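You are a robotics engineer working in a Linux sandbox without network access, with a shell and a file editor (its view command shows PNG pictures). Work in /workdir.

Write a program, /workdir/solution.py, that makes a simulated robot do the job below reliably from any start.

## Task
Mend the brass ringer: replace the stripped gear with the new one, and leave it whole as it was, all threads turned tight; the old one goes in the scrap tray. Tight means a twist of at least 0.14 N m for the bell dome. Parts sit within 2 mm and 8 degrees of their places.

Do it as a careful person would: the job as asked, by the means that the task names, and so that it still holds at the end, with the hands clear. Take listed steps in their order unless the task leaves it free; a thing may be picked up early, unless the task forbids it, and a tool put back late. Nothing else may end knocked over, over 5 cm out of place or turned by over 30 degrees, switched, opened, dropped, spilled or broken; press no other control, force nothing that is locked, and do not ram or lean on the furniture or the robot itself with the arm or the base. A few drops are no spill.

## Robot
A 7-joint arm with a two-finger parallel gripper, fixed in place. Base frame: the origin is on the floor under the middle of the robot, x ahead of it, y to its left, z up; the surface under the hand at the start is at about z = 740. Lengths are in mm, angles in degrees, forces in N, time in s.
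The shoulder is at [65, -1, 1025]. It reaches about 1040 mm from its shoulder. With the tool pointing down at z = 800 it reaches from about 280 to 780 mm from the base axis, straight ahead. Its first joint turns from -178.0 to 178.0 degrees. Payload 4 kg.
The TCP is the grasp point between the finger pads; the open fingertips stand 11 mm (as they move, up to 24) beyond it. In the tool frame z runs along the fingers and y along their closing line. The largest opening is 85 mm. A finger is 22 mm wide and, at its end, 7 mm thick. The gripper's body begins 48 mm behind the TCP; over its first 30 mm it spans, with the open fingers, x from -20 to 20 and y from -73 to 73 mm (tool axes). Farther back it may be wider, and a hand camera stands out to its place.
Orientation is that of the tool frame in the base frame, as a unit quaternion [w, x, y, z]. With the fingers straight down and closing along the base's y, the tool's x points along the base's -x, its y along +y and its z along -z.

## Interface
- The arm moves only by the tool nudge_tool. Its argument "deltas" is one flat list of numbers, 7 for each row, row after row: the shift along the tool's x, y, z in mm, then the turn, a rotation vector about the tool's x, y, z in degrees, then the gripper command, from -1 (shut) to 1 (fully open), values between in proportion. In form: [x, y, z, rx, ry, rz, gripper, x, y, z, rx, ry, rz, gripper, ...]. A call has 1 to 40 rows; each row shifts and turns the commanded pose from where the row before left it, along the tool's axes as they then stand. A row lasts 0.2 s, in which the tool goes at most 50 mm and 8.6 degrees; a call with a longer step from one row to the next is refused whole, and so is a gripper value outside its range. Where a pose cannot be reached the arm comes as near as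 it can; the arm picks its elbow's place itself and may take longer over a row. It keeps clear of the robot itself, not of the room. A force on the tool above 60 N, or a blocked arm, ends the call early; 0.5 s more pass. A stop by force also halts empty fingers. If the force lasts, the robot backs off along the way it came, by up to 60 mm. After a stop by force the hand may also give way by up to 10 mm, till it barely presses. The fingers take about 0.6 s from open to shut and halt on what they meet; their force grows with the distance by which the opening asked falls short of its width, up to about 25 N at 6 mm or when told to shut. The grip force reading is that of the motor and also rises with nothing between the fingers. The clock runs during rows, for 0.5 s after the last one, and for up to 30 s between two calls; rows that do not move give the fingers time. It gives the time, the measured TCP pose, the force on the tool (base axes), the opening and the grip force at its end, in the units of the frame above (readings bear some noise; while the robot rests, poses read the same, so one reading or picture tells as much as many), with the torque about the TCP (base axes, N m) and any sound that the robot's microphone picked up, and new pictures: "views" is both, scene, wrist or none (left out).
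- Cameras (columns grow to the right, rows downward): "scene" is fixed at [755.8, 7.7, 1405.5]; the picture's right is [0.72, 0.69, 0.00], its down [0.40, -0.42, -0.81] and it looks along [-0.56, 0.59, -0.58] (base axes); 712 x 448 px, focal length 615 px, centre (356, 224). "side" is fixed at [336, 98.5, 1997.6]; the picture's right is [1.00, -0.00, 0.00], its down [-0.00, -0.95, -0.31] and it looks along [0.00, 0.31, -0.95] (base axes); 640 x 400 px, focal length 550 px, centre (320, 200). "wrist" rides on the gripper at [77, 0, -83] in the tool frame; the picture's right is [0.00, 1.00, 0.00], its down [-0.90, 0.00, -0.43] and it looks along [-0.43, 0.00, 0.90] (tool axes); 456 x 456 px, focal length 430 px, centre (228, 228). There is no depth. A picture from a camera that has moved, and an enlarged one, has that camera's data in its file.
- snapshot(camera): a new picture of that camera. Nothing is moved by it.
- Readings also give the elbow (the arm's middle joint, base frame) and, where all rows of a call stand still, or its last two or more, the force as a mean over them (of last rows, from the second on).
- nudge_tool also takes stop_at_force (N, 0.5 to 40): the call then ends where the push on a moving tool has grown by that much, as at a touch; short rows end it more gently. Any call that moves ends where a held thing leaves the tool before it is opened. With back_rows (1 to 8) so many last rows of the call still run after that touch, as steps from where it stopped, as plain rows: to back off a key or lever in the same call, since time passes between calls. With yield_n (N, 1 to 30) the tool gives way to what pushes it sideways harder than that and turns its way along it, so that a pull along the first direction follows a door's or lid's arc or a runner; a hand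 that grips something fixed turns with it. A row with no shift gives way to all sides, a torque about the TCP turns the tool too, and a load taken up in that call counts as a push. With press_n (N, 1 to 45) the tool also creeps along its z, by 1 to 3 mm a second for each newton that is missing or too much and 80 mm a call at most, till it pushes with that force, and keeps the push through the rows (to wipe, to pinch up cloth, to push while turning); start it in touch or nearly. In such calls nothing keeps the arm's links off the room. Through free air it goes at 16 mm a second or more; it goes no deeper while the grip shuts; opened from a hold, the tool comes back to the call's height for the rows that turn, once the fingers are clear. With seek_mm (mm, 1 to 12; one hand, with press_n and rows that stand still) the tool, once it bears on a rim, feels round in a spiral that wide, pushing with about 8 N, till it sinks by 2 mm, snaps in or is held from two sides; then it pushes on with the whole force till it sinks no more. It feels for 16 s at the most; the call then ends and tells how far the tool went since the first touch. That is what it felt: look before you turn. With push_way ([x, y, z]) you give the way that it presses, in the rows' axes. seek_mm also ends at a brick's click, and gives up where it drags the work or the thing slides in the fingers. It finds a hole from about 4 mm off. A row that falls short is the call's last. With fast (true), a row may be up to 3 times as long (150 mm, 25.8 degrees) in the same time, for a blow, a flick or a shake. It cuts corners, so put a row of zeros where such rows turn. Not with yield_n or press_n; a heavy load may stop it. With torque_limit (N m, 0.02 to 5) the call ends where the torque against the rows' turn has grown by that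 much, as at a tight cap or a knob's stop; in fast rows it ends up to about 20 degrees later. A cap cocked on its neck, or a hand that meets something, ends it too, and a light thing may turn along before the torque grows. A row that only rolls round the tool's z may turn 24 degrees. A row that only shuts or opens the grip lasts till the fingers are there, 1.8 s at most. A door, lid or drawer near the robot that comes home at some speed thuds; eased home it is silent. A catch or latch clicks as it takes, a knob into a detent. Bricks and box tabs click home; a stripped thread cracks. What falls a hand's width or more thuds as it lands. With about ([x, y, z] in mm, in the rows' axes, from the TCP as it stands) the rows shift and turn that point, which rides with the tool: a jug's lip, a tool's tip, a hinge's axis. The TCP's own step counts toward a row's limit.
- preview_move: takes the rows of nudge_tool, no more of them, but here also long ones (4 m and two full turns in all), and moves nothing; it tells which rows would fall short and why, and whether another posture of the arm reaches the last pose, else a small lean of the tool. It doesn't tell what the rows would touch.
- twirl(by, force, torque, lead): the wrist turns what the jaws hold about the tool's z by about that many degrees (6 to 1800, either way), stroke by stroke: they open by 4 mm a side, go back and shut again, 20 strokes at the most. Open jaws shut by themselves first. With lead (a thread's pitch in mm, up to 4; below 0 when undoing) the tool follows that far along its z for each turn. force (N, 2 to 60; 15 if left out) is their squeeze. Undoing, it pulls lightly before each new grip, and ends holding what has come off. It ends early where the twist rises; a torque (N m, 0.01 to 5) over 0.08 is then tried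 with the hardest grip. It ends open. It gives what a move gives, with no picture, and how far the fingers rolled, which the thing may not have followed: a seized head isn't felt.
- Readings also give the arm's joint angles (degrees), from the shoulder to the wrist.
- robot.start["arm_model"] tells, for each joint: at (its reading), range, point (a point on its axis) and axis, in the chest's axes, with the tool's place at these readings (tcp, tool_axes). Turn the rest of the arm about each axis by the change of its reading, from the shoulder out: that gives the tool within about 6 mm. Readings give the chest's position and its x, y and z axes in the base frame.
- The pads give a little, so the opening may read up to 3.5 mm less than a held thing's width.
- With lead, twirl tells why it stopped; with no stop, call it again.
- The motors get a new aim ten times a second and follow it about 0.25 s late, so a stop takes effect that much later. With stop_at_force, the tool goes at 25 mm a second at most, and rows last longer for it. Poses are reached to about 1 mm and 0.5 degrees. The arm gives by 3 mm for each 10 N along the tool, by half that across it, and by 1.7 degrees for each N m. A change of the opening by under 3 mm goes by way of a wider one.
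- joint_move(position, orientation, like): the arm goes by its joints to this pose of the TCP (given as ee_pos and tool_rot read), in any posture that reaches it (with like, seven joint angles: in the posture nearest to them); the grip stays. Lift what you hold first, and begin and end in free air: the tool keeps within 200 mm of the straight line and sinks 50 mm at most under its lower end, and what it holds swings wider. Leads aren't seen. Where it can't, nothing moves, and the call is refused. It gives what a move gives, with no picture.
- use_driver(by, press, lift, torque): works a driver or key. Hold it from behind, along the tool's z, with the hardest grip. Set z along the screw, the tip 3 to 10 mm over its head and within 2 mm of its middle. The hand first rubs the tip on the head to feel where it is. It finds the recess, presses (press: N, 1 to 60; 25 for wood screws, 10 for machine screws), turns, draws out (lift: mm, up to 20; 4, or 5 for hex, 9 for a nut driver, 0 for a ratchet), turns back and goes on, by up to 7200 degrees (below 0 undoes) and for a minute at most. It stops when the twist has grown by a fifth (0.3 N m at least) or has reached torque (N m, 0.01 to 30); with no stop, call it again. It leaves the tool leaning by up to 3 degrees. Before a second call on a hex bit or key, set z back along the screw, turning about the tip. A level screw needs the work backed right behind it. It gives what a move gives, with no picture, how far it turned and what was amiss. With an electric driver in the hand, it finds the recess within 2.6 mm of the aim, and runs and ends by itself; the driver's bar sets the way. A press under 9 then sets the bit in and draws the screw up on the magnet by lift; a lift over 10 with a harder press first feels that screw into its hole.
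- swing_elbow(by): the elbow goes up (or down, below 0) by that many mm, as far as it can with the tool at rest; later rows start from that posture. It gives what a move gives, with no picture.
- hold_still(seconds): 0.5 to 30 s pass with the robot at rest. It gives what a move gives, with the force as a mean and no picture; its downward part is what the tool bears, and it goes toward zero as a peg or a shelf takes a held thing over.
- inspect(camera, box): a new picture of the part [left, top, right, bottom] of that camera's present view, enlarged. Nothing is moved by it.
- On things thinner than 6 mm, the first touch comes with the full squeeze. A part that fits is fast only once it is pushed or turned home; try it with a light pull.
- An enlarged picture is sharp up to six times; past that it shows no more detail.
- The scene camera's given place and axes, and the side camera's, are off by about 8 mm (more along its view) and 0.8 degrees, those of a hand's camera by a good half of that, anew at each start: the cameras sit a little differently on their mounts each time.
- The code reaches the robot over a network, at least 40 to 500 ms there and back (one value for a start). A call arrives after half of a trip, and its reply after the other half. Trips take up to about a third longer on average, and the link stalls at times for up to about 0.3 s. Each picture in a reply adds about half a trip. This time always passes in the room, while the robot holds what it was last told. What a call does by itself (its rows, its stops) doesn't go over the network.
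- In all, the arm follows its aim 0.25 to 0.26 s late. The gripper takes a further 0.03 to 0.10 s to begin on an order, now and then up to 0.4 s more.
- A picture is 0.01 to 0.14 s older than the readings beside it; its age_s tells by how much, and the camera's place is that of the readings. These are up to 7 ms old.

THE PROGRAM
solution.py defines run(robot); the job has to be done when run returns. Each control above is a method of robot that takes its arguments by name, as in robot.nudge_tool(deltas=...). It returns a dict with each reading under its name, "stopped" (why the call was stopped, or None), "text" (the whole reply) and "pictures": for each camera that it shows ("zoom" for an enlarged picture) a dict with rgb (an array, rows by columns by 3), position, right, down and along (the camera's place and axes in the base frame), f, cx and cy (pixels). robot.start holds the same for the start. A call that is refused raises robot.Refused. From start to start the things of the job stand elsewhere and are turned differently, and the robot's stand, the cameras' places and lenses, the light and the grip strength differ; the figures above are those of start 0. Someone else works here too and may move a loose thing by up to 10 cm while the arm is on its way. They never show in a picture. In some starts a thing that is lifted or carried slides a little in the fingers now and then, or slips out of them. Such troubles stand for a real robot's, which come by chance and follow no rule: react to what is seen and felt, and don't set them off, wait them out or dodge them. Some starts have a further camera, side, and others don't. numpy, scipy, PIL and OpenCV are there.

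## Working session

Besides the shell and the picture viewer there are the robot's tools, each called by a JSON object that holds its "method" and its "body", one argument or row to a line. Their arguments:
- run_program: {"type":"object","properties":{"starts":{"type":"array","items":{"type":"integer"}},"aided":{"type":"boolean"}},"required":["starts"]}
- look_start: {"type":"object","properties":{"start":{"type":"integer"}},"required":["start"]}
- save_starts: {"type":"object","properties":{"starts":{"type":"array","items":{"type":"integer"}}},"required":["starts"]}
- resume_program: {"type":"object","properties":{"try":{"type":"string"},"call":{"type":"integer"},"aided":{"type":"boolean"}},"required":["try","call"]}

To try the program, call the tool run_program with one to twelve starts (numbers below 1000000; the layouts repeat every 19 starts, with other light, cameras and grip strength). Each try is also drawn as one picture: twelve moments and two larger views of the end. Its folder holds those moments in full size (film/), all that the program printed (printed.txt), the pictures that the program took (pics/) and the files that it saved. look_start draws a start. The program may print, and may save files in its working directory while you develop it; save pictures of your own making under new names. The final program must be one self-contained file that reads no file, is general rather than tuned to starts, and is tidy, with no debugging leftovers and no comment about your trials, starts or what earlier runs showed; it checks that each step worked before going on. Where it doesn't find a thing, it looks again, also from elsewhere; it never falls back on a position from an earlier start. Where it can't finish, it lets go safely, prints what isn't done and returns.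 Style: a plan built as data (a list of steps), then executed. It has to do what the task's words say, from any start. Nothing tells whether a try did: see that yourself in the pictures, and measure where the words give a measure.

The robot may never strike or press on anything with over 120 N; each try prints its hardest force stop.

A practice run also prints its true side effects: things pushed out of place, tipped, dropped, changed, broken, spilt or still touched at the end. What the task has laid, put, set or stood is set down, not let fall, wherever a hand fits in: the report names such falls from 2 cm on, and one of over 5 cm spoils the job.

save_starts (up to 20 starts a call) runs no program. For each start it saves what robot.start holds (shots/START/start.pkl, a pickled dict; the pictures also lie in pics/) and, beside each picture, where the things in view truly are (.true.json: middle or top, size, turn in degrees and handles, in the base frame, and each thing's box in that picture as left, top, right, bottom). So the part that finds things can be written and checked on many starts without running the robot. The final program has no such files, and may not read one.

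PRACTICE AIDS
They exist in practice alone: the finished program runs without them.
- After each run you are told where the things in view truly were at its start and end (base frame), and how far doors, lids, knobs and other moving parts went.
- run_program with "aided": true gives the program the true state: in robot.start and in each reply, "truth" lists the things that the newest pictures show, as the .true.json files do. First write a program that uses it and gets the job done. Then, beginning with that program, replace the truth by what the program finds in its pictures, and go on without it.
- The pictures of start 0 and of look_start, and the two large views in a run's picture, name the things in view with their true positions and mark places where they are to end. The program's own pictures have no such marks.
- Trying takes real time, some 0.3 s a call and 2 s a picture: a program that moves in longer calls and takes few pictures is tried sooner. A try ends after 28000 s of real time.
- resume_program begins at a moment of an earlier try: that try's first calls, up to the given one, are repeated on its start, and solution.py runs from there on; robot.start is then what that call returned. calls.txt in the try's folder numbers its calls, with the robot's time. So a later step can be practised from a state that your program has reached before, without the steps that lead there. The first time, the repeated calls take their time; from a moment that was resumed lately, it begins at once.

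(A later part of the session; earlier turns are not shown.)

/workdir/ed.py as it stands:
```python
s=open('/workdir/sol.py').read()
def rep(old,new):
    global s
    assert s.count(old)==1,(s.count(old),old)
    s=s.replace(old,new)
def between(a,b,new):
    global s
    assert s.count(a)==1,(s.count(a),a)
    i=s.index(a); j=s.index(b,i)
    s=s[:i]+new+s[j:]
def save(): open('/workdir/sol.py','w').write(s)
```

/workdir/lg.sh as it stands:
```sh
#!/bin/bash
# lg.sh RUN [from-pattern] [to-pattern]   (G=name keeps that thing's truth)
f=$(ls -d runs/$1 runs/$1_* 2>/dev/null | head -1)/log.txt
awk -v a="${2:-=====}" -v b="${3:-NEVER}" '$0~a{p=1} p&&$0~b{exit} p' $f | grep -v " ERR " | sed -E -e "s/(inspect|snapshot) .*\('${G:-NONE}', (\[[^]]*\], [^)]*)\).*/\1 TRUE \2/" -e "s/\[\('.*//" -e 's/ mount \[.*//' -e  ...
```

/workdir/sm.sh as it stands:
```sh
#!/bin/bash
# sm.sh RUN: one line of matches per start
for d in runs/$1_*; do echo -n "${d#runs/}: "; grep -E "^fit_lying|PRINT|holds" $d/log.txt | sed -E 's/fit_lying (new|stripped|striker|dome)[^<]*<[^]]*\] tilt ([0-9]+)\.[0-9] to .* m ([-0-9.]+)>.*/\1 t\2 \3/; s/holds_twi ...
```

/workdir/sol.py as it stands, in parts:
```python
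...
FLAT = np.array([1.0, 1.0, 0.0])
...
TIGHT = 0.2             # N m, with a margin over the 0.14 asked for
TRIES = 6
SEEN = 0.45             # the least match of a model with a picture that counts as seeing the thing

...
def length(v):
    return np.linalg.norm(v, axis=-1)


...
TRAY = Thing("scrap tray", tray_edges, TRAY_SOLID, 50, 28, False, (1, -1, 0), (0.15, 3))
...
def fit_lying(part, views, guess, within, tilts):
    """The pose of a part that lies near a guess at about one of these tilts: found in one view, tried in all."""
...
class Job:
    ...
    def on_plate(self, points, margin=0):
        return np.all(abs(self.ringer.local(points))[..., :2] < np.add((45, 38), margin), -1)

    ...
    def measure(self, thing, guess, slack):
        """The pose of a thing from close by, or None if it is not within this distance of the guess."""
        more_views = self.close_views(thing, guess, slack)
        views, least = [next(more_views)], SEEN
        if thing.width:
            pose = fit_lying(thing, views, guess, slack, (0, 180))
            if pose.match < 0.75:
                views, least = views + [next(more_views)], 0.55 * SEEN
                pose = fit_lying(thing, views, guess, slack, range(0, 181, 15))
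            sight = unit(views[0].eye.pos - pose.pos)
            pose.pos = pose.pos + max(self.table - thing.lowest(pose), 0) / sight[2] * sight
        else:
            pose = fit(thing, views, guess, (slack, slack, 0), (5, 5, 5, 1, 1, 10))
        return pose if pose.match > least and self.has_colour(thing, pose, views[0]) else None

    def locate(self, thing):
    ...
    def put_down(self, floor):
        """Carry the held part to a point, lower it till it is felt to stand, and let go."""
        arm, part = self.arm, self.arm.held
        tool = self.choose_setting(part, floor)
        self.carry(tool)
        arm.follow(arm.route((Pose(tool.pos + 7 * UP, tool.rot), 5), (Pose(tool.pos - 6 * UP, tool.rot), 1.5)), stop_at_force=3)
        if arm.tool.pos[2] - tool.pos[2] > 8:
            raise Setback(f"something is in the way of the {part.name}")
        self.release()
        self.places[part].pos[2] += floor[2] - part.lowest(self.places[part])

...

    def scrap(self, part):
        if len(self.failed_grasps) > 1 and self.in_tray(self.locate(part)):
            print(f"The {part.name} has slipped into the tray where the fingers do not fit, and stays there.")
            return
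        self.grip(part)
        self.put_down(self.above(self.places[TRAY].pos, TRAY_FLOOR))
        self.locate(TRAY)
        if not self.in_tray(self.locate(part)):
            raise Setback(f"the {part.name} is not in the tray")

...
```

```bash
cd /workdir && G="new gear" W=190 ./lg.sh 043_start22 "DROP new gear" | head -210
```

```text
DROP new gear 30 32 [ 14.    -2.26 131.18]
  #171 444.1 nudge 2  [343.8, 415.8, 871.2] F [0.6, 0.6, 0.0] gap 24.9 j7 -23.0 j3 28.4  
  #172 445.4 nudge 2  [343.8, 415.8, 871.3] F [-0.3, -0.2, -0.4] gap 12.4 j7 -23.0 j3 28.4  
PRINT fit the new gear: the new gear has left the fingers
  #173 447.6 nudge 8  [344.7, 415.3, 889.0] F [-0.7, 0.5, 0.3] gap 12.4 j7 -37.1 j3 32.5  
  #174 inspect TRUE [447.0, 347.0, 752.0], 90, -2.0
fit new gear  <[344.   415.14 818.36] tilt 0.0 to 0 x 0.0> -> <[350.12 410.67 818.73] tilt 1.6 to -60 x -2.6 m 0.08> 0.3s
fit new gear  <[344.   415.14 806.36] tilt 180.0 to -90 x 0.0> -> <[347.37 417.03 806.33] tilt 177.7 to 88 x 0.5 m 0.10> 0.3s
fit_lying new gear -> <[347.37 417.03 806.33] tilt 177.7 to 88 x 0.5 m 0.10> 0.6s
  #175 451.1 nudge 10  [344.1, 415.3, 889.6] F [0.3, -0.1, -0.4] gap 12.4 j7 -100.8 j3 52.3  
  #176 453.2 swing 0 {'by': 200} [344.3, 415.4, 889.9] F [-0.8, 1.2, -0.5] gap 12.4 j7 -120.1 j3 18.5  
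  #177 inspect TRUE [447.0, 347.0, 752.0], 90, -2.0
fit new gear  <[344.   415.14 818.36] tilt 0.0 to 0 x 0.0> -> <[350.12 410.67 818.73] tilt 1.6 to -60 x -2.6 m 0.08> 0.2s
fit new gear  <[344.   415.14 806.36] tilt 180.0 to -90 x 0.0> -> <[347.37 417.03 806.33] tilt 177.7 to 88 x 0.5 m 0.10> 0.2s
fit new gear  <[344.   415.14 818.36] tilt 0.0 to 0 x 0.0> -> <[346.86 415.88 818.51] tilt 1.9 to 138 x 3.2 m 0.10> 0.3s
fit new gear  <[344.   415.14 806.36] tilt 180.0 to -90 x 0.0> -> <[348.23 412.74 806.79] tilt 176.4 to 57 x -9.9 m 0.09> 0.2s
fit_lying new gear -> <[346.74 417.09 815.66] tilt 21.4 to 54 x 1.1 m 0.12> 18.4s
measure  new gear -> None 
  #178 476.2 nudge 16  [386.7, 456.9, 998.3] F [-0.2, -0.4, -0.8] gap 12.4 j7 -53.4 j3 2.3  
  #179 snapshot TRUE [447.0, 347.0, 752.0], 90, -2.0
  #180 477.7 nudge 3  [387.6, 376.7, 1000.2] F [-0.8, -0.6, 0.7] gap 12.4 j7 -47.9 j3 2.3  
  #181 snapshot TRUE [447.0, 347.0, 752.0], 90, -2.0
  #182 480.8 nudge 4  [452.8, 344.9, 887.9] F [0.4, 0.7, 0.2] gap 12.4 j7 -39.6 j3 2.5  
  #183 inspect TRUE [447.0, 347.0, 752.0], 90, -2.0
fit new gear  <[450.5  341.99 752.36] tilt 0.0 to 0 x 0.0> -> <[452.63 345.05 751.3 ] tilt 2.3 to 162 x -3.2 m 0.07> 0.3s
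fit new gear  <[450.5  341.99 740.36] tilt 180.0 to -90 x 0.0> -> <[447.36 346.11 740.68] tilt 176.4 to 58 x 6.3 m 0.10> 0.3s
fit_lying new gear -> <[447.36 346.11 740.68] tilt 176.4 to 58 x 6.3 m 0.10> 0.6s
  #184 484.3 nudge 10  [447.4, 340.4, 881.1] F [0.4, 0.3, 0.0] gap 12.4 j7 -103.7 j3 22.0  
  #185 inspect TRUE [447.0, 347.0, 752.0], 90, -2.0
fit new gear  <[450.5  341.99 752.36] tilt 0.0 to 0 x 0.0> -> <[452.63 345.05 751.3 ] tilt 2.3 to 162 x -3.2 m 0.07> 0.2s
fit new gear  <[450.5  341.99 740.36] tilt 180.0 to -90 x 0.0> -> <[447.36 346.11 740.68] tilt 176.4 to 58 x 6.3 m 0.10> 0.2s
fit new gear  <[450.5  341.99 752.36] tilt 0.0 to 0 x 0.0> -> <[447.09 344.89 752.45] tilt 0.5 to -8 x 5.4 m 0.13> 0.2s
fit new gear  <[450.5  341.99 740.36] tilt 180.0 to -90 x 0.0> -> <[447.79 344.7  740.22] tilt 175.9 to 154 x 11.1 m 0.08> 0.2s
fit_lying new gear -> <[447.33 340.16 750.31] tilt 89.8 to -92 x -2.2 m 0.48> 18.1s
measure  new gear -> <[447.33 340.16 750.31] tilt 89.8 to -92 x -2.2 m 0.48> 
choose_grasp  new gear -> <[475.95 318.55 779.82] tilt 127.9 to 139 x -114.4> 
  #186 510.9 nudge 2  [447.5, 340.6, 881.5] F [0.2, 0.0, 0.4] gap 28.7 j7 -103.6 j3 22.0  
  #187 513.8 nudge 11  [516.6, 282.5, 886.6] F [0.5, -0.2, 0.6] gap 28.7 j7 -105.2 j3 9.5  
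  #188 515.0 nudge 3  [516.8, 281.8, 822.9] F [-0.7, 1.0, 0.0] gap 28.7 j7 -101.4 j3 9.2  
  #189 517.5 nudge 9 {sf: 6} [491.6, 304.8, 797.0] F [0.8, 0.3, 0.0] gap 28.7 j7 -99.2 j3 8.5  
  #190 inspect TRUE [447.0, 347.0, 752.0], 90, -2.0
fit new gear  <[447.33 340.16 750.31] tilt 89.8 to -92 x -2.2 m 0.48> -> <[445.67 342.3  750.86] tilt 89.8 to -92 x -1.9 m 0.14> 0.4s
PRINT fit the new gear: the new gear is no longer where it was
  #191 525.0 nudge 31  [448.9, 347.4, 885.2] F [0.3, -0.6, 0.3] gap 28.7 j7 -39.1 j3 4.6  
  #192 inspect TRUE [447.0, 347.0, 752.0], 90, -2.0
fit new gear  <[447.57 346.15 753.3 ] tilt 0.0 to 0 x 0.0> -> <[429.57 353.25 756.45] tilt 0.1 to 33 x 9.4 m 0.83> 0.3s
fit new gear  <[447.57 346.15 741.3 ] tilt 180.0 to -90 x 0.0> -> <[426.49 353.82 743.11] tilt 178.0 to 89 x -5.7 m 0.26> 0.3s
fit_lying new gear -> <[429.57 353.25 756.45] tilt 0.1 to 33 x 9.4 m 0.83> 0.6s
measure  new gear -> None 
  #193 528.4 nudge 8  [482.7, 377.0, 998.2] F [-0.1, -0.5, -0.5] gap 28.7 j7 -39.8 j3 4.9  
  #194 snapshot TRUE [447.0, 347.0, 752.0], 90, -2.0
  #195 529.9 nudge 3  [481.5, 295.5, 1000.3] F [-0.8, 0.4, 0.1] gap 28.7 j7 -33.2 j3 5.1  
  #196 snapshot TRUE [447.0, 347.0, 752.0], 90, -2.0
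  #197 532.9 nudge 4  [448.4, 346.7, 885.2] F [-0.9, 0.3, 0.6] gap 28.7 j7 -39.8 j3 4.1  
  #198 inspect TRUE [447.0, 347.0, 752.0], 90, -2.0
fit new gear  <[449.37 344.24 752.36] tilt 0.0 to 0 x 0.0> -> <[449.   345.05 751.98] tilt 1.5 to -9 x 10.5 m 0.08> 0.3s
fit new gear  <[449.37 344.24 740.36] tilt 180.0 to -90 x 0.0> -> <[449.3  345.36 739.3 ] tilt 178.7 to 54 x 4.5 m 0.13> 0.3s
fit_lying new gear -> <[449.3  345.36 739.3 ] tilt 178.7 to 54 x 4.5 m 0.13> 0.6s
  #199 536.5 nudge 10  [449.9, 345.7, 885.1] F [0.0, -0.2, -0.4] gap 28.7 j7 -102.7 j3 24.5  
  #200 inspect TRUE [447.0, 347.0, 752.0], 90, -2.0
fit new gear  <[449.37 344.24 752.36] tilt 0.0 to 0 x 0.0> -> <[449.   345.05 751.98] tilt 1.5 to -9 x 10.5 m 0.08> 0.2s
fit new gear  <[449.37 344.24 740.36] tilt 180.0 to -90 x 0.0> -> <[449.3  345.36 739.3 ] tilt 178.7 to 54 x 4.5 m 0.13> 0.2s
fit new gear  <[449.37 344.24 752.36] tilt 0.0 to 0 x 0.0> -> <[446.92 344.82 752.43] tilt 2.1 to 134 x -7.0 m 0.14> 0.2s
fit new gear  <[449.37 344.24 740.36] tilt 180.0 to -90 x 0.0> -> <[443.46 347.91 740.04] tilt 179.1 to -13 x 1.4 m 0.12> 0.2s
fit_lying new gear -> <[447.06 339.96 751.28] tilt 89.8 to -92 x -1.6 m 0.52> 18.4s
measure  new gear -> <[447.06 339.96 751.28] tilt 89.8 to -92 x -1.6 m 0.52> 
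choose_grasp  new gear -> <[453.76 352.31 774.95] tilt 155.0 to -127 x -86.2> 
  #201 562.5 nudge 2  [450.1, 346.0, 885.4] F [-0.6, 0.2, 0.4] gap 28.7 j7 -102.5 j3 24.5  
  #202 564.4 nudge 5  [471.9, 377.5, 887.3] F [-0.4, -0.4, 0.6] gap 28.7 j7 -124.0 j3 27.5  
  #203 565.4 nudge 2  [473.5, 378.1, 838.5] F [0.0, 0.4, 0.8] gap 28.7 j7 -123.9 j3 27.0  
  #204 567.9 nudge 9 {sf: 6} [461.0, 363.6, 801.3] F [-0.2, -0.3, -0.3] gap 28.7 j7 -122.4 j3 26.8  
  #205 inspect TRUE [447.0, 347.0, 752.0], 90, -2.0
fit new gear  <[447.06 339.96 751.28] tilt 89.8 to -92 x -1.6 m 0.52> -> <[447.4  339.41 751.77] tilt 89.8 to -92 x -2.3 m 0.57> 0.4s
  #206 570.5 nudge 9 {sf: 4} [457.4, 359.3, 788.2] F [-0.3, -0.6, 0.9] gap 28.7 j7 -122.1 j3 26.7  STOP 6
PRINT fit the new gear: the fingers met something on their way to the new gear
  #207 576.1 nudge 25  [447.8, 345.5, 886.9] F [-0.1, 0.3, 0.6] gap 28.7 j7 -39.1 j3 5.1  
  #208 inspect TRUE [448.0, 346.0, 752.0], 90, -2.0
fit new gear  <[447.23 345.95 754.27] tilt 0.0 to 0 x 0.0> -> <[430.45 352.71 756.13] tilt 0.1 to 64 x -6.2 m 0.83> 0.3s
fit new gear  <[447.23 345.95 742.27] tilt 180.0 to -90 x 0.0> -> <[429.98 352.78 748.19] tilt 179.4 to 149 x -6.2 m 0.44> 0.3s
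fit_lying new gear -> <[430.45 352.71 756.13] tilt 0.1 to 64 x -6.2 m 0.83> 0.6s
measure  new gear -> None 
  #209 579.5 nudge 8  [483.3, 375.8, 1000.9] F [-0.5, -0.3, -0.4] gap 28.7 j7 -39.7 j3 5.4  
  #210 snapshot TRUE [448.0, 346.0, 752.0], 90, -2.0
  #211 581.1 nudge 3  [483.3, 295.5, 1002.1] F [0.5, 1.0, 0.0] gap 28.7 j7 -32.9 j3 5.5  
  #212 snapshot TRUE [448.0, 346.0, 752.0], 90, -2.0
  #213 584.2 nudge 4  [448.9, 345.0, 886.3] F [0.0, 0.5, 0.6] gap 28.7 j7 -38.5 j3 5.8  
  #214 inspect TRUE [448.0, 346.0, 752.0], 90, -2.0
fit new gear  <[450.5  343.12 752.36] tilt 0.0 to 0 x 0.0> -> <[450.57 344.38 751.7 ] tilt 2.3 to -177 x -6.5 m 0.12> 0.3s
fit new gear  <[450.5  343.12 740.36] tilt 180.0 to -90 x 0.0> -> <[444.42 345.28 740.59] tilt 177.3 to 75 x 0.9 m 0.10> 0.3s
fit_lying new gear -> <[450.57 344.38 751.7 ] tilt 2.3 to -177 x -6.5 m 0.12> 0.7s
  #215 587.8 nudge 10  [449.9, 344.0, 886.1] F [0.7, 0.7, -0.6] gap 28.7 j7 -102.2 j3 24.8  
  #216 inspect TRUE [448.0, 346.0, 752.0], 90, -2.0
fit new gear  <[450.5  343.12 752.36] tilt 0.0 to 0 x 0.0> -> <[450.57 344.38 751.7 ] tilt 2.3 to -177 x -6.5 m 0.12> 0.2s
fit new gear  <[450.5  343.12 740.36] tilt 180.0 to -90 x 0.0> -> <[444.42 345.28 740.59] tilt 177.3 to 75 x 0.9 m 0.10> 0.2s
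fit new gear  <[450.5  343.12 752.36] tilt 0.0 to 0 x 0.0> -> <[447.81 344.03 752.39] tilt 2.7 to 100 x 7.0 m 0.12> 0.2s
fit new gear  <[450.5  343.12 740.36] tilt 180.0 to -90 x 0.0> -> <[449.47 347.16 739.76] tilt 179.0 to 138 x -0.2 m 0.09> 0.2s
fit_lying new gear -> <[448.02 339.14 751.31] tilt 89.8 to -92 x -1.8 m 0.57> 19.6s
measure  new gear -> <[448.02 339.14 751.31] tilt 89.8 to -92 x -1.8 m 0.57> 
choose_grasp  new gear -> <[476.8  317.69 780.85] tilt 127.9 to 139 x -114.1> 
  #217 615.2 nudge 2  [450.0, 343.9, 886.2] F [0.3, 0.1, 0.3] gap 28.7 j7 -102.0 j3 24.8  
  #218 618.9 nudge 11  [518.1, 283.7, 884.4] F [-0.4, 0.3, -0.2] gap 28.7 j7 -104.4 j3 11.8  
  #219 620.9 nudge 3  [518.5, 281.8, 825.6] F [0.1, 0.3, -0.8] gap 28.7 j7 -100.8 j3 11.6  
  #220 623.4 nudge 9 {sf: 6} [492.3, 304.4, 797.0] F [-0.8, 0.2, -0.4] gap 28.7 j7 -97.6 j3 12.4  
  #221 inspect TRUE [448.0, 346.0, 752.0], 90, -2.0
fit new gear  <[448.02 339.14 751.31] tilt 89.8 to -92 x -1.8 m 0.57> -> <[446.99 340.57 751.58] tilt 89.8 to -90 x -0.3 m 0.17> 0.3s
PRINT fit the new gear: the new gear is no longer where it was
  #222 630.9 nudge 31  [449.0, 346.2, 886.4] F [-0.8, 0.9, -0.4] gap 28.7 j7 -37.2 j3 7.0  
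  #223 inspect TRUE [448.0, 346.0, 752.0], 90, -2.0
fit new gear  <[448.22 345.13 754.33] tilt 0.0 to 0 x 0.0> -> <[430.65 352.55 756.56] tilt 0.1 to 160 x -6.2 m 0.83> 0.3s
fit new gear  <[448.22 345.13 742.33] tilt 180.0 to -90 x 0.0> -> <[427.95 352.95 743.9 ] tilt 179.7 to 97 x 9.0 m 0.30> 0.3s
fit_lying new gear -> <[430.65 352.55 756.56] tilt 0.1 to 160 x -6.2 m 0.83> 0.5s
measure  new gear -> None 
  #224 634.2 nudge 8  [481.9, 378.4, 1001.7] F [-0.3, -0.6, 0.5] gap 28.7 j7 -38.6 j3 7.3  
  #225 snapshot TRUE [448.0, 346.0, 752.0], 90, -2.0
  #226 635.7 nudge 3  [482.8, 298.5, 1001.2] F [-0.6, -0.3, -1.1] gap 28.7 j7 -31.3 j3 9.5  
  #227 snapshot TRUE [448.0, 346.0, 752.0], 90, -2.0
  #228 638.8 nudge 4  [451.1, 342.6, 886.4] F [-0.1, -0.2, 0.9] gap 28.7 j7 -36.7 j3 8.0  
  #229 inspect TRUE [448.0, 346.0, 752.0], 90, -2.0
fit new gear  <[450.5  343.12 752.36] tilt 0.0 to 0 x 0.0> -> <[449.76 343.99 751.67] tilt 2.3 to 170 x 1.6 m 0.10> 0.4s
fit new gear  <[450.5  343.12 740.36] tilt 180.0 to -90 x 0.0> -> <[446.99 344.63 740.27] tilt 177.6 to 143 x 5.0 m 0.10> 0.3s
fit_lying new gear -> <[449.76 343.99 751.67] tilt 2.3 to 170 x 1.6 m 0.10> 0.7s
  #230 642.4 nudge 10  [450.0, 343.9, 885.4] F [-0.1, 0.3, 0.4] gap 28.7 j7 -101.1 j3 27.0  
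  #231 inspect TRUE [448.0, 346.0, 752.0], 90, -2.0
fit new gear  <[450.5  343.12 752.36] tilt 0.0 to 0 x 0.0> -> <[449.76 343.99 751.67] tilt 2.3 to 170 x 1.6 m 0.10> 0.2s
fit new gear  <[450.5  343.12 740.36] tilt 180.0 to -90 x 0.0> -> <[446.99 344.63 740.27] tilt 177.6 to 143 x 5.0 m 0.10> 0.2s
fit new gear  <[450.5  343.12 752.36] tilt 0.0 to 0 x 0.0> -> <[450.05 343.92 753.39] tilt 1.8 to 50 x 6.2 m 0.13> 0.2s
fit new gear  <[450.5  343.12 740.36] tilt 180.0 to -90 x 0.0> -> <[449.49 346.76 740.01] tilt 177.8 to -159 x 0.0 m 0.10> 0.3s
fit_lying new gear -> <[448.2  338.88 751.55] tilt 89.8 to -92 x -2.4 m 0.56> 20.8s
measure  new gear -> <[448.2  338.88 751.55] tilt 89.8 to -92 x -2.4 m 0.56> 
choose_grasp  new gear -> <[476.78 317.24 781.07] tilt 127.9 to 139 x 65.4> 
  #232 671.0 nudge 2  [450.0, 343.7, 885.1] F [-0.1, -0.7, 0.1] gap 28.7 j7 -100.9 j3 26.9  
  #233 676.9 nudge 26  [518.9, 280.6, 886.2] F [0.5, -0.5, 0.3] gap 28.7 j7 60.7 j3 -26.2  
  #234 678.1 nudge 3  [517.4, 281.9, 823.8] F [-0.2, -0.4, -0.6] gap 28.7 j7 64.0 j3 -25.4  
  #235 680.6 nudge 9 {sf: 6} [492.7, 302.7, 798.6] F [0.3, 0.3, 1.1] gap 28.7 j7 65.0 j3 -25.8  
  #236 inspect TRUE [448.0, 346.0, 752.0], 90, -2.0
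fit new gear  <[448.2  338.88 751.55] tilt 89.8 to -92 x -2.4 m 0.56> -> <[447.15 339.59 752.02] tilt 89.8 to -92 x -2.2 m 0.59> 0.4s
  #237 683.7 nudge 9 {sf: 4} [475.1, 319.0, 781.0] F [0.4, 0.6, -0.3] gap 28.7 j7 65.6 j3 -26.2  
  #238 685.0 nudge 2  [475.1, 318.9, 781.0] F [0.1, 0.3, 0.0] gap 12.8 j7 65.6 j3 -26.2  
  #239 686.3 nudge 2  [475.1, 319.0, 781.1] F [0.4, -0.7, 0.5] gap 28.8 j7 65.6 j3 -26.2  
PRINT fit the new gear: the fingers did not close on the new gear
  #240 692.7 nudge 28  [447.9, 344.6, 885.4] F [-0.2, 0.3, -0.7] gap 28.8 j7 -35.7 j3 10.0  
  #241 inspect TRUE [441.0, 348.0, 752.0], 90, -2.0
fit new gear  <[448.45 344.88 754.55] tilt 0.0 to 0 x 0.0> -> <[423.41 354.74 756.25] tilt 0.1 to -109 x -5.9 m 0.84> 0.4s
fit new gear  <[448.45 344.88 742.55] tilt 180.0 to -90 x 0.0> -> <[422.63 354.79 742.71] tilt 179.7 to -134 x 8.9 m 0.22> 0.3s
fit_lying new gear -> <[423.41 354.74 756.25] tilt 0.1 to -109 x -5.9 m 0.84> 0.7s
measure  new gear -> None 
  #242 696.2 nudge 8  [482.7, 376.6, 999.8] F [0.0, -0.7, -0.5] gap 28.8 j7 -37.3 j3 10.3  
  #243 snapshot TRUE [441.0, 348.0, 752.0], 90, -2.0
  #244 697.7 nudge 3  [484.6, 297.9, 1000.5] F [0.5, 0.3, 0.1] gap 28.8 j7 -30.8 j3 10.5  
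  #245 snapshot TRUE [441.0, 348.0, 752.0], 90, -2.0
  #246 700.9 nudge 4  [444.7, 349.9, 886.7] F [0.5, -0.6, 0.8] gap 28.8 j7 -37.4 j3 8.9  
  #247 inspect TRUE [441.0, 348.0, 752.0], 90, -2.0
fit new gear  <[443.75 346.49 752.36] tilt 0.0 to 0 x 0.0> -> <[443.35 346.28 752.49] tilt 4.1 to 179 x 5.0 m 0.09> 0.3s
fit new gear  <[443.75 346.49 740.36] tilt 180.0 to -90 x 0.0> -> <[441.5  346.89 739.76] tilt 177.8 to 20 x 13.5 m 0.10> 0.3s
fit_lying new gear -> <[441.5  346.89 739.76] tilt 177.8 to 20 x 13.5 m 0.10> 0.6s
  #248 704.4 nudge 10  [443.0, 346.7, 884.6] F [0.8, -0.6, -0.8] gap 28.8 j7 -100.4 j3 29.0  
  #249 inspect TRUE [441.0, 348.0, 752.0], 90, -2.0
fit new gear  <[443.75 346.49 752.36] tilt 0.0 to 0 x 0.0> -> <[443.35 346.28 752.49] tilt 4.1 to 179 x 5.0 m 0.09> 0.2s
fit new gear  <[443.75 346.49 740.36] tilt 180.0 to -90 x 0.0> -> <[441.5  346.89 739.76] tilt 177.8 to 20 x 13.5 m 0.10> 0.2s
fit new gear  <[443.75 346.49 752.36] tilt 0.0 to 0 x 0.0> -> <[442.9  346.46 751.35] tilt 3.0 to 63 x 4.6 m 0.13> 0.2s
fit new gear  <[443.75 346.49 740.36] tilt 180.0 to -90 x 0.0> -> <[437.4  349.38 740.53] tilt 178.3 to 10 x 1.2 m 0.12> 0.3s
fit_lying new gear -> <[440.91 341.33 751.57] tilt 89.8 to -92 x -2.2 m 0.57> 19.3s
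measure  new gear -> <[440.91 341.33 751.57] tilt 89.8 to -92 x -2.2 m 0.57> 
choose_grasp  new gear -> <[447.43 350.61 774.52] tilt 162.1 to 144 x 85.1> 
  #250 732.4 nudge 2  [443.1, 346.6, 884.5] F [0.5, -0.1, -0.4] gap 28.8 j7 -100.2 j3 28.9  
  #251 737.7 nudge 23  [464.4, 338.1, 885.4] F [-0.2, 0.3, 0.5] gap 28.8 j7 53.0 j3 -19.8  
  #252 738.8 nudge 2  [463.5, 339.2, 838.7] F [0.5, -0.7, -0.4] gap 28.8 j7 53.8 j3 -19.5  
  #253 741.3 nudge 9 {sf: 6} [452.6, 346.2, 801.7] F [0.5, -0.7, 0.1] gap 28.8 j7 53.5 j3 -19.3  
  #254 inspect TRUE [441.0, 348.0, 752.0], 90, -2.0
fit new gear  <[440.91 341.33 751.57] tilt 89.8 to -92 x -2.2 m 0.57> -> <[440.51 341.49 752.12] tilt 89.9 to -92 x -1.7 m 0.56> 0.4s
  #255 743.5 nudge 9 {sf: 4} [451.1, 347.7, 792.3] F [-0.9, -0.5, 1.7] gap 28.8 j7 53.4 j3 -19.2  STOP 5
PRINT fit the new gear: the fingers met something on their way to the new gear
ringer <[331.   417.12 740.36] tilt 0.0 to -81 x -0.1> table 740.3607000663379 offset [ 0.2  -0.66  0.04]
```

```bash
cd /workdir && for f in runs/04*/log.txt keep/*/log.txt; do grep -A1 -H -E "^fit_lying.* ([1-9][0-9]+\.[0-9])s$" $f | grep -E "fit_lying|measure" | paste - - | sed -E 's/.*(runs|keep)\/([^/]*)\/log.txt:fit_lying ([a-z ]*) -> <(\[[^]]*\]) tilt ([0-9]*)\..* m ([-0-9.]*)> [0-9.]*s.*-> (None|<).*/\2 \3 \4 t\5 \6 \7/' ; done | cut -c1-100 | awk '{printf "%s | ", $0; if (NR%2==0) print ""}'
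```

```text
040_start12 striker [117.31 330.13 758.4 ] t90 0.77 < | 040_start12 dome [195.61 343.05 739.44] t179 0.90 < | 
040_start12 dome [196.27 342.48 739.14] t179 0.90 < | 040_start12 dome [194.98 345.39 739.89] t179 0.91 < | 
040_start12 dome [190.85 339.8  739.43] t179 0.90 < | 040_start12 dome [198.48 343.81 739.63] t179 0.91 < | 
040_start12 dome [198.19 339.36 739.84] t179 0.91 < | 040_start12 dome [194.18 344.71 739.76] t179 0.91 < | 
040_start12 dome [195.4  338.76 739.95] t179 0.89 < | 040_start12 dome [197.12 344.91 739.87] t178 0.86 < | 
040_start12 dome [198.17 339.09 739.85] t179 0.91 < | 041_start12 striker [117.15 329.89 757.17] t90 0.75 < | 
042_start12 striker [281.18 343.02 740.26] t179 0.57 < | 043_start20 new gear [376.96 454.26 748.48] t66 0.09 None | 
043_start20 new gear [508.81 446.57 764.29] t79 0.11 None | 043_start20 striker [263.59 461.37 772.82] t81 0.10 None | 
043_start20 new gear [256.57 427.55 755.12] t15 0.03 None | 043_start20 new gear [261.55 447.17 750.21] t55 0.49 < | 
043_start20 striker [232.63 475.11 756.82] t67 0.12 None | 043_start20 striker [241.23 437.83 739.89] t179 0.54 < | 
043_start22 new gear [397.71 406.45 757.73] t90 0.08 None | 043_start22 dome [315.56 421.41 839.14] t44 0.39 None | 
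043_start22 dome [297.82 401.64 824.04] t122 0.74 < | 043_start22 new gear [346.74 417.09 815.66] t21 0.12 None | 
043_start22 new gear [447.33 340.16 750.31] t89 0.48 < | 043_start22 new gear [447.06 339.96 751.28] t89 0.52 < | 
043_start22 new gear [448.02 339.14 751.31] t89 0.57 < | 043_start22 new gear [448.2  338.88 751.55] t89 0.56 < | 
043_start22 new gear [440.91 341.33 751.57] t89 0.57 < | 043_start24 dome [329.29 417.32 840.55] t0 0.86 < | 
043_start24 new gear [266.47 443.07 741.75] t45 0.02 None | 043_start24 new gear [121.21 489.44 749.01] t89 0.50 < | 
043_start24 new gear [429.3  442.82 750.84] t55 0.41 < | 043_start24 striker [353.07 394.19 764.21] t83 0.17 None | 
043_start24 striker [423.8  296.45 751.59] t68 0.08 None | 043_start24 striker [480.76 287.35 754.02] t102 0.25 None | 
043_start24 striker [417.87 346.79 760.12] t50 0.23 None | 043_start24 striker [337.76 411.65 825.35] t59 0.19 None | 
043_start24 striker [688.38 360.24 751.47] t107 0.20 None | 043_start24 striker [243.04 341.13 730.56] t159 0.21 None | 
043_start24 striker [238.25 334.17 741.09] t33 0.17 None | 043_start24 striker [242.35 336.21 730.78] t157 0.16 None | 
043_start24 striker [320.31 427.81 755.72] t49 0.14 None | 043_start24 striker [326.08 408.5  813.12] t45 0.16 None | 
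043_start24 striker [227.32 352.23 758.93] t151 0.12 None | 043_start24 striker [366.91 473.73 752.71] t51 0.19 None | 
043_start24 striker [294.79 438.49 750.73] t26 0.21 None | 043_start24 striker [226.26 355.83 745.23] t140 0.15 None | 
043_start24 striker [208.65 483.33 772.8 ] t99 0.06 None | 043_start24 striker [295.   441.84 762.98] t59 0.17 None | 
043_start24 striker [217.5  349.41 743.87] t148 0.14 None | 043_start24 striker [262.61 547.45 761.32] t122 0.07 None | 
043_start24 striker [252.53 516.07 753.17] t119 0.15 None | 043_start24 striker [228.38 231.3  757.16] t94 0.10 None | 
043_start24 striker [535.69 520.23 766.62] t61 0.26 < | 043_start24 striker [537.21 520.44 768.45] t51 0.28 < | 
043_start24 striker [536.08 520.3  768.8 ] t49 0.29 < | 043_start24 striker [536.97 520.79 767.67] t50 0.28 < | 
043_start24 striker [537.22 520.93 768.07] t50 0.31 < | 043_start27 dome [280.88 515.32 838.62] t6 0.91 < | 
043_start27 new gear [291.23 503.77 803.68] t81 0.17 None | 043_start27 new gear [288.74 462.04 749.87] t55 0.49 < | 
043_start27 striker [237.38 520.88 768.98] t78 0.20 None | 043_start27 striker [181.96 487.91 739.64] t175 0.43 < | 
043_start27 striker [148.2  527.52 740.67] t178 0.60 < | grep: keep/*/log.txt: No such file or directory
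```

```bash
cd /workdir && cp sol.py sol_v4.py && cat > /tmp/e.py <<'EOF'
import sys; sys.path.insert(0,'/workdir')
from ed import *
rep("TRIES = 6\n", "TRIES = 8\n")
rep("""                views, least = views + [next(more_views)], 0.55 * SEEN
                pose = fit_lying(thing, views, guess, slack, range(0, 181, 15))
""", """                views.append(next(more_views))
                pose = fit_lying(thing, views, guess, slack, range(0, 181, 15))
                least = SEEN * (0.6 if self.on_plate(pose.pos, 15) else 0.8)       # the ringer may hide some of it
""")
rep("""        if arm.tool.pos[2] - tool.pos[2] > 8:
            raise Setback""", """        if arm.tool.pos[2] - tool.pos[2] > 8:
            self.bare[length((self.map - floor) * FLAT) < part.radius + 20] = 0
            raise Setback""")
rep("""    def scrap(self, part):
        if len""", """    def scrap(self, part):
        self.locate(TRAY)
        if len""")
save()
EOF
python3 /tmp/e.py && cat sol.py dev_tail.py > solution.py && python3 -c "import solution" && awk 'length>120' sol.py | wc -l
```

```text
11
```

{"method": "run_program", "body": {
  "starts": [100,101,102,103,104,105],
  "aided": true
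}}

```text
start 100: the program ran to its end; ended at 636 s after 233 calls; force stops 0; side effects: none; picture: runs/044_start100/film.png
truly, at the start (base frame, mm): new gear middle [238.0, 457.0, 746.0], turned -73.0 degrees; bell dome middle [330.0, 418.0, 826.0], turned 0.0 degrees; scrap tray top [463.0, 335.0, 744.0], turned -42.0 degrees; scrap tray middle [463.0, 335.0, 754.0], turned -42.0 degrees; swarf magnet middle [695.0, 353.0, 751.0], turned 0.0 degrees; wiper pad middle [760.0, 343.0, 754.0], turned 0.0 degrees
truly, at the end (base frame, mm): new gear middle [346.0, 418.0, 812.0], turned -72.0 degrees; bell dome middle [330.0, 418.0, 826.0], turned 68.0 degrees; stripped gear middle [463.0, 333.0, 750.0], turned 6.0 degrees; scrap tray top [463.0, 335.0, 744.0], turned -42.0 degrees; leaflet middle [369.0, 593.0, 873.0], turned 2.0 degrees; scrap tray middle [463.0, 335.0, 754.0], turned -42.0 degrees; swarf magnet middle [695.0, 353.0, 751.0], turned 0.0 degrees
put the stripped gear in the scrap tray: the stripped gear has left the fingers
The ringer is mended.

start 101: the program ran to its end; ended at 501 s after 201 calls; force stops 0; side effects: none; picture: runs/044_start101/film.png
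truly, at the start (base frame, mm): new gear middle [461.0, 402.0, 746.0], turned 57.0 degrees; bell dome middle [330.0, 518.0, 826.0], turned 0.0 degrees; scrap tray top [535.0, 483.0, 744.0], turned 0.0 degrees
truly, at the end (base frame, mm): new gear middle [346.0, 518.0, 812.0], turned 57.0 degrees; bell dome middle [330.0, 518.0, 826.0], turned 0.0 degrees; stripped gear middle [535.0, 484.0, 750.0], turned -60.0 degrees; scrap tray top [535.0, 483.0, 744.0], turned 0.0 degrees; leaflet middle [400.0, 691.0, 873.0], turned 2.0 degrees; scrap tray middle [535.0, 483.0, 754.0], turned 0.0 degrees; swarf magnet middle [695.0, 453.0, 751.0], turned 0.0 degrees
The ringer is mended.

start 102: the program ran to its end; ended at 550 s after 192 calls; force stops 0; side effects: none; picture: runs/044_start102/film.png
truly, at the start (base frame, mm): new gear middle [517.0, 52.0, 746.0], turned 122.0 degrees; bell dome middle [529.0, 133.0, 826.0], turned -45.0 degrees; scrap tray top [618.0, -24.0, 744.0], turned 11.0 degrees; leaflet middle [640.0, 275.0, 873.0], turned -45.0 degrees; scrap tray middle [618.0, -24.0, 754.0], turned 11.0 degrees
truly, at the end (base frame, mm): new gear middle [540.0, 122.0, 812.0], turned 173.0 degrees; bell dome middle [529.0, 133.0, 826.0], turned 15.0 degrees; stripped gear middle [617.0, -24.0, 750.0], turned -60.0 degrees; scrap tray top [618.0, -24.0, 744.0], turned 11.0 degrees; leaflet middle [640.0, 275.0, 873.0], turned -45.0 degrees; scrap tray middle [618.0, -24.0, 754.0], turned 11.0 degrees; swarf magnet middle [741.0, -171.0, 751.0], turned -45.0 degrees
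The ringer is mended.

start 103: the program ran to its end; ended at 506 s after 200 calls; force stops 0; side effects: none; picture: runs/044_start103/film.png
truly, at the start (base frame, mm): new gear middle [162.0, 410.0, 746.0], turned 142.0 degrees; bell dome middle [280.0, 518.0, 826.0], turned 0.0 degrees; scrap tray top [472.0, 520.0, 744.0], turned -9.0 degrees
truly, at the end (base frame, mm): new gear middle [295.0, 518.0, 812.0], turned 144.0 degrees; bell dome middle [280.0, 518.0, 826.0], turned 20.0 degrees; stripped gear middle [470.0, 521.0, 750.0], turned -75.0 degrees; scrap tray top [472.0, 520.0, 744.0], turned -9.0 degrees; leaflet middle [388.0, 691.0, 873.0], turned -1.0 degrees; scrap tray middle [472.0, 520.0, 754.0], turned -9.0 degrees; swarf magnet middle [645.0, 453.0, 751.0], turned 0.0 degrees
The ringer is mended.

start 104: the program ran to its end; ended at 496 s after 183 calls; force stops 0; side effects: none; picture: runs/044_start104/film.png
truly, at the start (base frame, mm): new gear middle [232.0, 411.0, 746.0], turned -95.0 degrees; bell dome middle [230.0, 518.0, 826.0], turned 0.0 degrees; scrap tray top [335.0, 519.0, 744.0], turned 119.0 degrees
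truly, at the end (base frame, mm): new gear middle [246.0, 517.0, 812.0], turned -95.0 degrees; bell dome middle [230.0, 518.0, 826.0], turned 36.0 degrees; stripped gear middle [332.0, 519.0, 750.0], turned 0.0 degrees; scrap tray top [335.0, 519.0, 744.0], turned 119.0 degrees; leaflet middle [230.0, 694.0, 873.0], turned 0.0 degrees; scrap tray middle [335.0, 519.0, 754.0], turned 119.0 degrees; swarf magnet middle [595.0, 453.0, 751.0], turned 0.0 degrees
The ringer is mended.

start 105: the program ran to its end; ended at 536 s after 209 calls; force stops 0; side effects: none; picture: runs/044_start105/film.png
truly, at the start (base frame, mm): new gear middle [320.0, 378.0, 746.0], turned -22.0 degrees; bell dome middle [230.0, 468.0, 826.0], turned 0.0 degrees; scrap tray top [435.0, 433.0, 744.0], turned 0.0 degrees; scrap tray middle [435.0, 433.0, 754.0], turned 0.0 degrees; swarf magnet middle [595.0, 403.0, 751.0], turned 0.0 degrees
truly, at the end (base frame, mm): new gear middle [245.0, 468.0, 812.0], turned -23.0 degrees; bell dome middle [230.0, 468.0, 826.0], turned 6.0 degrees; stripped gear middle [431.0, 434.0, 750.0], turned -60.0 degrees; scrap tray top [435.0, 433.0, 744.0], turned 0.0 degrees; leaflet middle [230.0, 644.0, 873.0], turned 0.0 degrees; scrap tray middle [435.0, 433.0, 754.0], turned 0.0 degrees; swarf magnet middle [595.0, 403.0, 751.0], turned 0.0 degrees
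The ringer is mended.
```

```bash
cd /workdir && ./sm.sh 044 && G="stripped gear" W=160 ./lg.sh 044_start100 "put the stripped" "inspect the bare"
```

```text
044_start100: new t0 0.97;striker t0 0.86;stripped t0 0.83;put the stripped gear in the scrap tray: the stripped gear has left the fingers;stripped t0 0.00;stripped t28 0.00;stripped t1 0.05;stripped t66 0.15;stripped t0 0.81;stripped t0 0.87;new t0 0.97;new t0 0.97;striker t1 0.94;striker t0 0.89;dome t3 0.93;dome t0 0.91;True ;dome t0 0.91;The ringer is mended.;

044_start101: new t0 0.98;striker t0 0.89;stripped t0 0.84;stripped t0 0.87;new t0 0.98;new t0 0.96;striker t1 0.93;striker t0 0.88;dome t2 0.92;dome t0 0.91;True ;dome t0 0.91;The ringer is mended.;

044_start102: new t0 0.98;striker t0 0.87;stripped t0 0.85;stripped t0 0.86;new t0 0.98;new t0 0.98;striker t1 0.91;striker t0 0.85;dome t1 0.93;dome t3 0.93;True ;dome t3 0.92;The ringer is mended.;

044_start103: new t0 0.98;striker t0 0.86;stripped t0 0.83;stripped t0 0.87;new t0 0.97;new t0 0.98;striker t0 0.91;striker t0 0.85;dome t2 0.91;dome t0 0.91;True ;dome t0 0.90;The ringer is mended.;

044_start104: new t1 0.08;new t86 0.13;new t0 0.98;striker t1 0.89;stripped t0 0.80;stripped t0 0.80;new t0 0.98;new t0 0.98;striker t2 0.91;striker t1 0.88;dome t1 0.92;dome t3 0.92;True ;dome t3 0.92;The ringer is mended.;

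044_start105: new t1 0.03;new t70 0.10;new t0 0.98;striker t0 0.89;stripped t0 0.82;stripped t0 0.86;new t0 0.98;new t0 0.97;striker t0 0.93;striker t0 0.87;dome t2 0.92;dome t3 0.93;True ;dome t0 0.90;The ringer is mended.;

===== put the stripped gear in the scrap tray 77
  #78 221.5 nudge 11  [461.5, 335.3, 949.2] F [0.2, -0.3, 0.5] gap 50.2 j7 -38.7 j3 1.2  
  #79 inspect 
fit scrap tray  <[462.61 335.48 761.48] tilt 0.2 to 108 x -41.8 m 0.98> -> <[461.5  334.25 761.22] tilt 0.1 to 127 x -41.9 m 0.97> 0.3s
measure  scrap tray -> <[461.5  334.25 761.22] tilt 0.1 to 127 x -41.9 m 0.97> 
  #80 223.8 nudge 4  [346.4, 418.4, 886.1] F [-0.5, -1.1, 1.0] gap 50.2 j7 -55.0 j3 0.4  
  #81 inspect TRUE [346.0, 418.0, 812.0], 0, 0.0
fit stripped gear  <[346.42 418.06 817.38] tilt 0.0 to 0 x 0.0> -> <[347.14 418.08 818.38] tilt 0.2 to -23 x 7.9 m 0.83> 0.3s
fit stripped gear  <[346.42 418.06 805.38] tilt 180.0 to -90 x 0.0> -> <[346.94 418.1  811.07] tilt 179.6 to 169 x 7.9 m 0.44> 0.3s
fit_lying stripped gear -> <[347.14 418.08 818.38] tilt 0.2 to -23 x 7.9 m 0.83> 0.6s
measure  stripped gear -> <[347.14 418.08 818.38] tilt 0.2 to -23 x 7.9 m 0.83> 
choose_grasp  stripped gear -> <[347.14 418.09 837.24] tilt 180.0 to 0 x 0.3> 
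  #82 226.5 nudge 2  [346.9, 418.3, 886.7] F [0.6, 0.4, 0.1] gap 28.4 j7 -54.8 j3 0.3  
  #83 227.5 nudge 1  [346.9, 418.2, 883.4] F [-0.5, 0.2, 1.2] gap 28.3 j7 -54.8 j3 0.3  
  #84 228.6 nudge 1  [346.1, 417.8, 883.7] F [0.3, -0.9, 0.3] gap 28.2 j7 -54.9 j3 0.3  
  #85 230.2 nudge 4 {sf: 6} [345.0, 417.2, 864.4] F [0.0, 0.1, 0.1] gap 27.9 j7 -54.9 j3 0.2  
  #86 inspect TRUE [346.0, 418.0, 812.0], 0, 0.0
fit stripped gear  <[347.14 418.08 818.38] tilt 0.2 to -23 x 7.9 m 0.83> -> <[347.08 418.07 818.32] tilt 0.2 to -23 x 7.9 m 0.81> 0.3s
  #87 233.5 nudge 9 {sf: 4} [345.5, 417.1, 835.9] F [-0.2, 0.3, -0.3] gap 27.9 j7 -54.8 j3 0.2  
  #88 234.6 nudge 1  [346.1, 417.6, 837.7] F [-0.2, -0.1, -0.4] gap 28.5 j7 -54.8 j3 0.2  
  #89 236.0 nudge 2  [346.0, 417.6, 837.5] F [0.6, 0.2, -0.3] gap 16.3 j7 -54.8 j3 0.2  
choose_setting  stripped gear -> <[461.35 334.2  774.73] tilt 180.0 to 29 x 15.3> 
  #90 239.6 nudge 14  [367.4, 404.7, 867.4] F [1.9, -2.6, -1.3] gap 13.3 j7 -50.4 j3 -0.1  STOP 9: the held thing left the tool; the commanded pose is now the m
PRINT put the stripped gear in the scrap tray: the stripped gear has left the fingers
  #91 242.9 nudge 12  [458.8, 334.5, 948.7] F [0.0, 0.6, 1.5] gap 13.3 j7 -38.4 j3 0.9  
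  #92 inspect 
fit scrap tray  <[461.5  334.25 761.22] tilt 0.1 to 127 x -41.9 m 0.97> -> <[464.41 334.22 763.08] tilt 1.0 to -81 x -41.8 m 0.97> 0.3s
measure  scrap tray -> <[464.41 334.22 763.08] tilt 1.0 to -81 x -41.8 m 0.97> 
  #93 244.9 nudge 2  [456.2, 336.7, 885.5] F [0.0, -0.5, 0.0] gap 13.3 j7 -38.9 j3 0.8  
  #94 inspect 
fit stripped gear  <[459.7  334.83 751.38] tilt 0.0 to 0 x 0.0> -> <[461.96 326.3  751.48] tilt 0.4 to -5 x -6.1> 0.3s
fit stripped gear  <[459.7  334.83 739.38] tilt 180.0 to -90 x 0.0> -> <[460.1  327.05 739.18] tilt 179.0 to 58 x -10.6> 0.3s
fit_lying stripped gear -> <[461.96 326.3  751.48] tilt 0.4 to -5 x -6.1> 0.6s
  #95 248.9 nudge 10  [457.1, 336.0, 884.2] F [-0.3, -0.1, 0.5] gap 13.3 j7 -102.6 j3 20.2  
  #96 inspect 
fit stripped gear  <[459.7  334.83 751.38] tilt 0.0 to 0 x 0.0> -> <[461.96 326.3  751.48] tilt 0.4 to -5 x -6.1> 0.2s
fit stripped gear  <[459.7  334.83 739.38] tilt 180.0 to -90 x 0.0> -> <[460.1  327.05 739.18] tilt 179.0 to 58 x -10.6> 0.2s
fit stripped gear  <[459.7  334.83 751.38] tilt 0.0 to 0 x 0.0> -> <[458.87 328.52 751.13] tilt 0.6 to 117 x 1.5> 0.2s
fit stripped gear  <[459.7  334.83 739.38] tilt 180.0 to -90 x 0.0> -> <[458.23 335.14 739.39] tilt 179.6 to 55 x -11.8> 0.2s
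fit_lying stripped gear -> <[461.07 321.3  742.96] tilt 28.5 to -136 x -14.5> 17.9s
measure  stripped gear -> None 
  #97 271.5 nudge 16  [497.8, 378.1, 1000.1] F [-0.3, -0.5, 0.1] gap 13.3 j7 -38.8 j3 4.2  
  #98 snapshot 
  #99 273.4 nudge 3  [498.4, 298.6, 999.5] F [-0.4, 0.2, 0.5] gap 13.3 j7 -32.1 j3 4.2  
  #100 snapshot TRUE [346.0, 418.0, 812.0], 0, -10.0
  #101 276.8 nudge 4  [435.8, 381.9, 883.7] F [0.0, 1.1, 1.1] gap 13.3 j7 -43.4 j3 3.2  
  #102 inspect TRUE [346.0, 418.0, 812.0], 0, -10.0
fit stripped gear  <[438.04 382.22 751.38] tilt 0.0 to 0 x 0.0> -> <[446.91 385.54 751.83] tilt 1.0 to 96 x -14.7 m 0.05> 0.3s
fit stripped gear  <[438.04 382.22 739.38] tilt 180.0 to -90 x 0.0> -> <[446.78 390.35 738.45] tilt 178.3 to -25 x -11.2 m 0.06> 0.3s
fit_lying stripped gear -> <[446.91 385.54 751.83] tilt 1.0 to 96 x -14.7 m 0.05> 0.6s
  #103 280.8 nudge 10  [436.9, 382.5, 885.1] F [-0.8, -0.8, 0.2] gap 13.3 j7 -107.3 j3 22.1  
  #104 inspect TRUE [346.0, 418.0, 812.0], 0, -10.0
fit stripped gear  <[438.04 382.22 751.38] tilt 0.0 to 0 x 0.0> -> <[446.91 385.54 751.83] tilt 1.0 to 96 x -14.7 m 0.05> 0.2s
fit stripped gear  <[438.04 382.22 739.38] tilt 180.0 to -90 x 0.0> -> <[446.78 390.35 738.45] tilt 178.3 to -25 x -11.2 m 0.06> 0.2s
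fit stripped gear  <[438.04 382.22 751.38] tilt 0.0 to 0 x 0.0> -> <[441.86 383.03 751.19] tilt 1.8 to 99 x -2.7 m 0.04> 0.2s
fit stripped gear  <[438.04 382.22 739.38] tilt 180.0 to -90 x 0.0> -> <[444.82 386.31 739.21] tilt 177.8 to -104 x 14.3 m 0.04> 0.2s
fit_lying stripped gear -> <[445.11 390.08 759.44] tilt 66.3 to 135 x 25.0 m 0.15> 18.8s
measure  stripped gear -> None 
  #105 302.8 nudge 10  [330.4, 418.0, 887.0] F [-0.1, -0.3, -0.2] gap 13.3 j7 -54.0 j3 3.8  
  #106 inspect TRUE [346.0, 418.0, 812.0], 0, -10.0
fit stripped gear  <[330.92 417.97 817.38] tilt 0.0 to 0 x 0.0> -> <[346.87 418.54 818.5 ] tilt 0.3 to -83 x -1.9 m 0.81> 0.3s
fit stripped gear  <[330.92 417.97 805.38] tilt 180.0 to -90 x 0.0> -> <[347.74 417.94 807.71] tilt 176.8 to -54 x 0.0 m 0.22> 0.3s
fit_lying stripped gear -> <[346.87 418.54 818.5 ] tilt 0.3 to -83 x -1.9 m 0.81> 0.7s
measure  stripped gear -> <[346.87 418.54 818.5 ] tilt 0.3 to -83 x -1.9 m 0.81> 
choose_grasp  stripped gear -> <[346.87 418.56 837.36] tilt 180.0 to 0 x 0.3> 
  #107 305.8 nudge 2  [330.3, 417.9, 887.0] F [-0.2, -0.2, 0.1] gap 28.5 j7 -54.0 j3 3.8  
  #108 306.8 nudge 1  [346.3, 418.6, 884.3] F [-0.1, -0.2, 0.1] gap 28.5 j7 -52.4 j3 3.8  
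  #109 307.7 nudge 1  [346.3, 418.5, 884.1] F [0.0, -1.1, 0.2] gap 28.5 j7 -53.0 j3 4.1  
  #110 309.4 nudge 4 {sf: 6} [346.3, 417.2, 865.7] F [-0.5, 0.8, 0.0] gap 28.5 j7 -52.8 j3 4.0  
  #111 inspect TRUE [346.0, 418.0, 812.0], 0, -10.0
fit stripped gear  <[346.87 418.54 818.5 ] tilt 0.3 to -83 x -1.9 m 0.81> -> <[347.04 418.38 818.36] tilt 0.3 to -84 x -1.9 m 0.80> 0.3s
  #112 312.7 nudge 9 {sf: 4} [344.8, 417.8, 837.9] F [-0.5, -0.1, -0.2] gap 28.5 j7 -52.5 j3 3.6  
  #113 313.7 nudge 1  [346.6, 417.3, 838.4] F [0.4, 0.0, 0.5] gap 28.5 j7 -52.3 j3 3.6  
  #114 314.7 nudge 1  [345.8, 418.2, 837.0] F [-0.6, -0.9, -0.3] gap 28.5 j7 -52.5 j3 3.6  
  #115 316.3 nudge 2  [346.0, 417.9, 837.3] F [-0.2, 1.0, -0.2] gap 16.8 j7 -52.5 j3 3.6  
choose_setting  stripped gear -> <[464.33 334.2  774.5 ] tilt 180.0 to 77 x 15.3> 
  #116 321.3 nudge 15  [465.7, 334.4, 805.7] F [0.5, 0.3, 0.8] gap 16.8 j7 -25.1 j3 -0.5  
  #117 324.5 nudge 14 {sf: 3} [463.4, 333.4, 775.3] F [0.2, -0.2, 0.3] gap 16.8 j7 -25.2 j3 -0.5  STOP 12
  #118 325.8 hold_ 0 {'seconds': 0.5} [463.4, 333.4, 775.3] F [0.2, 0.6, 0.2] gap 16.8 j7 -25.2 j3 -0.5  
  #119 327.2 nudge 2  [463.4, 333.4, 775.2] F [0.0, -0.3, 0.9] gap 29.4 j7 -24.8 j3 -0.6  
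  #120 330.0 nudge 10  [462.2, 334.1, 883.6] F [0.1, -0.1, -0.1] gap 29.4 j7 -24.8 j3 -0.9  
  #121 332.2 nudge 7  [463.1, 334.1, 948.5] F [0.3, 0.2, 0.2] gap 29.4 j7 -37.7 j3 2.4  
  #122 inspect TRUE [463.0, 333.0, 750.0], 0, 6.0
fit scrap tray  <[464.41 334.22 763.08] tilt 1.0 to -81 x -41.8 m 0.97> -> <[462.58 335.82 761.4 ] tilt 0.1 to -91 x -41.9 m 0.98> 0.3s
measure  scrap tray -> <[462.58 335.82 761.4 ] tilt 0.1 to -91 x -41.9 m 0.98> 
  #123 334.1 nudge 2  [464.4, 333.1, 885.1] F [0.6, 0.5, 0.9] gap 29.4 j7 -37.3 j3 2.2  
  #124 inspect TRUE [463.0, 333.0, 750.0], 0, 6.0
fit stripped gear  <[464.45 333.66 755.38] tilt 0.0 to 0 x 0.0> -> <[464.67 333.54 756.77] tilt 0.1 to -120 x -1.5 m 0.87> 0.3s
fit stripped gear  <[464.45 333.66 743.38] tilt 180.0 to -90 x 0.0> -> <[462.07 332.8  741.85] tilt 172.0 to -151 x 7.3 m 0.25> 0.3s
fit_lying stripped gear -> <[464.67 333.54 756.77] tilt 0.1 to -120 x -1.5 m 0.87> 0.5s
measure  stripped gear -> <[464.67 333.54 756.77] tilt 0.1 to -120 x -1.5 m 0.87> 
ringer <[330.92 417.97 739.38] tilt 0.0 to -43 x 0.3 m 0.35> table 739.3796070237466 offset [0.9  0.33 0.16]
```

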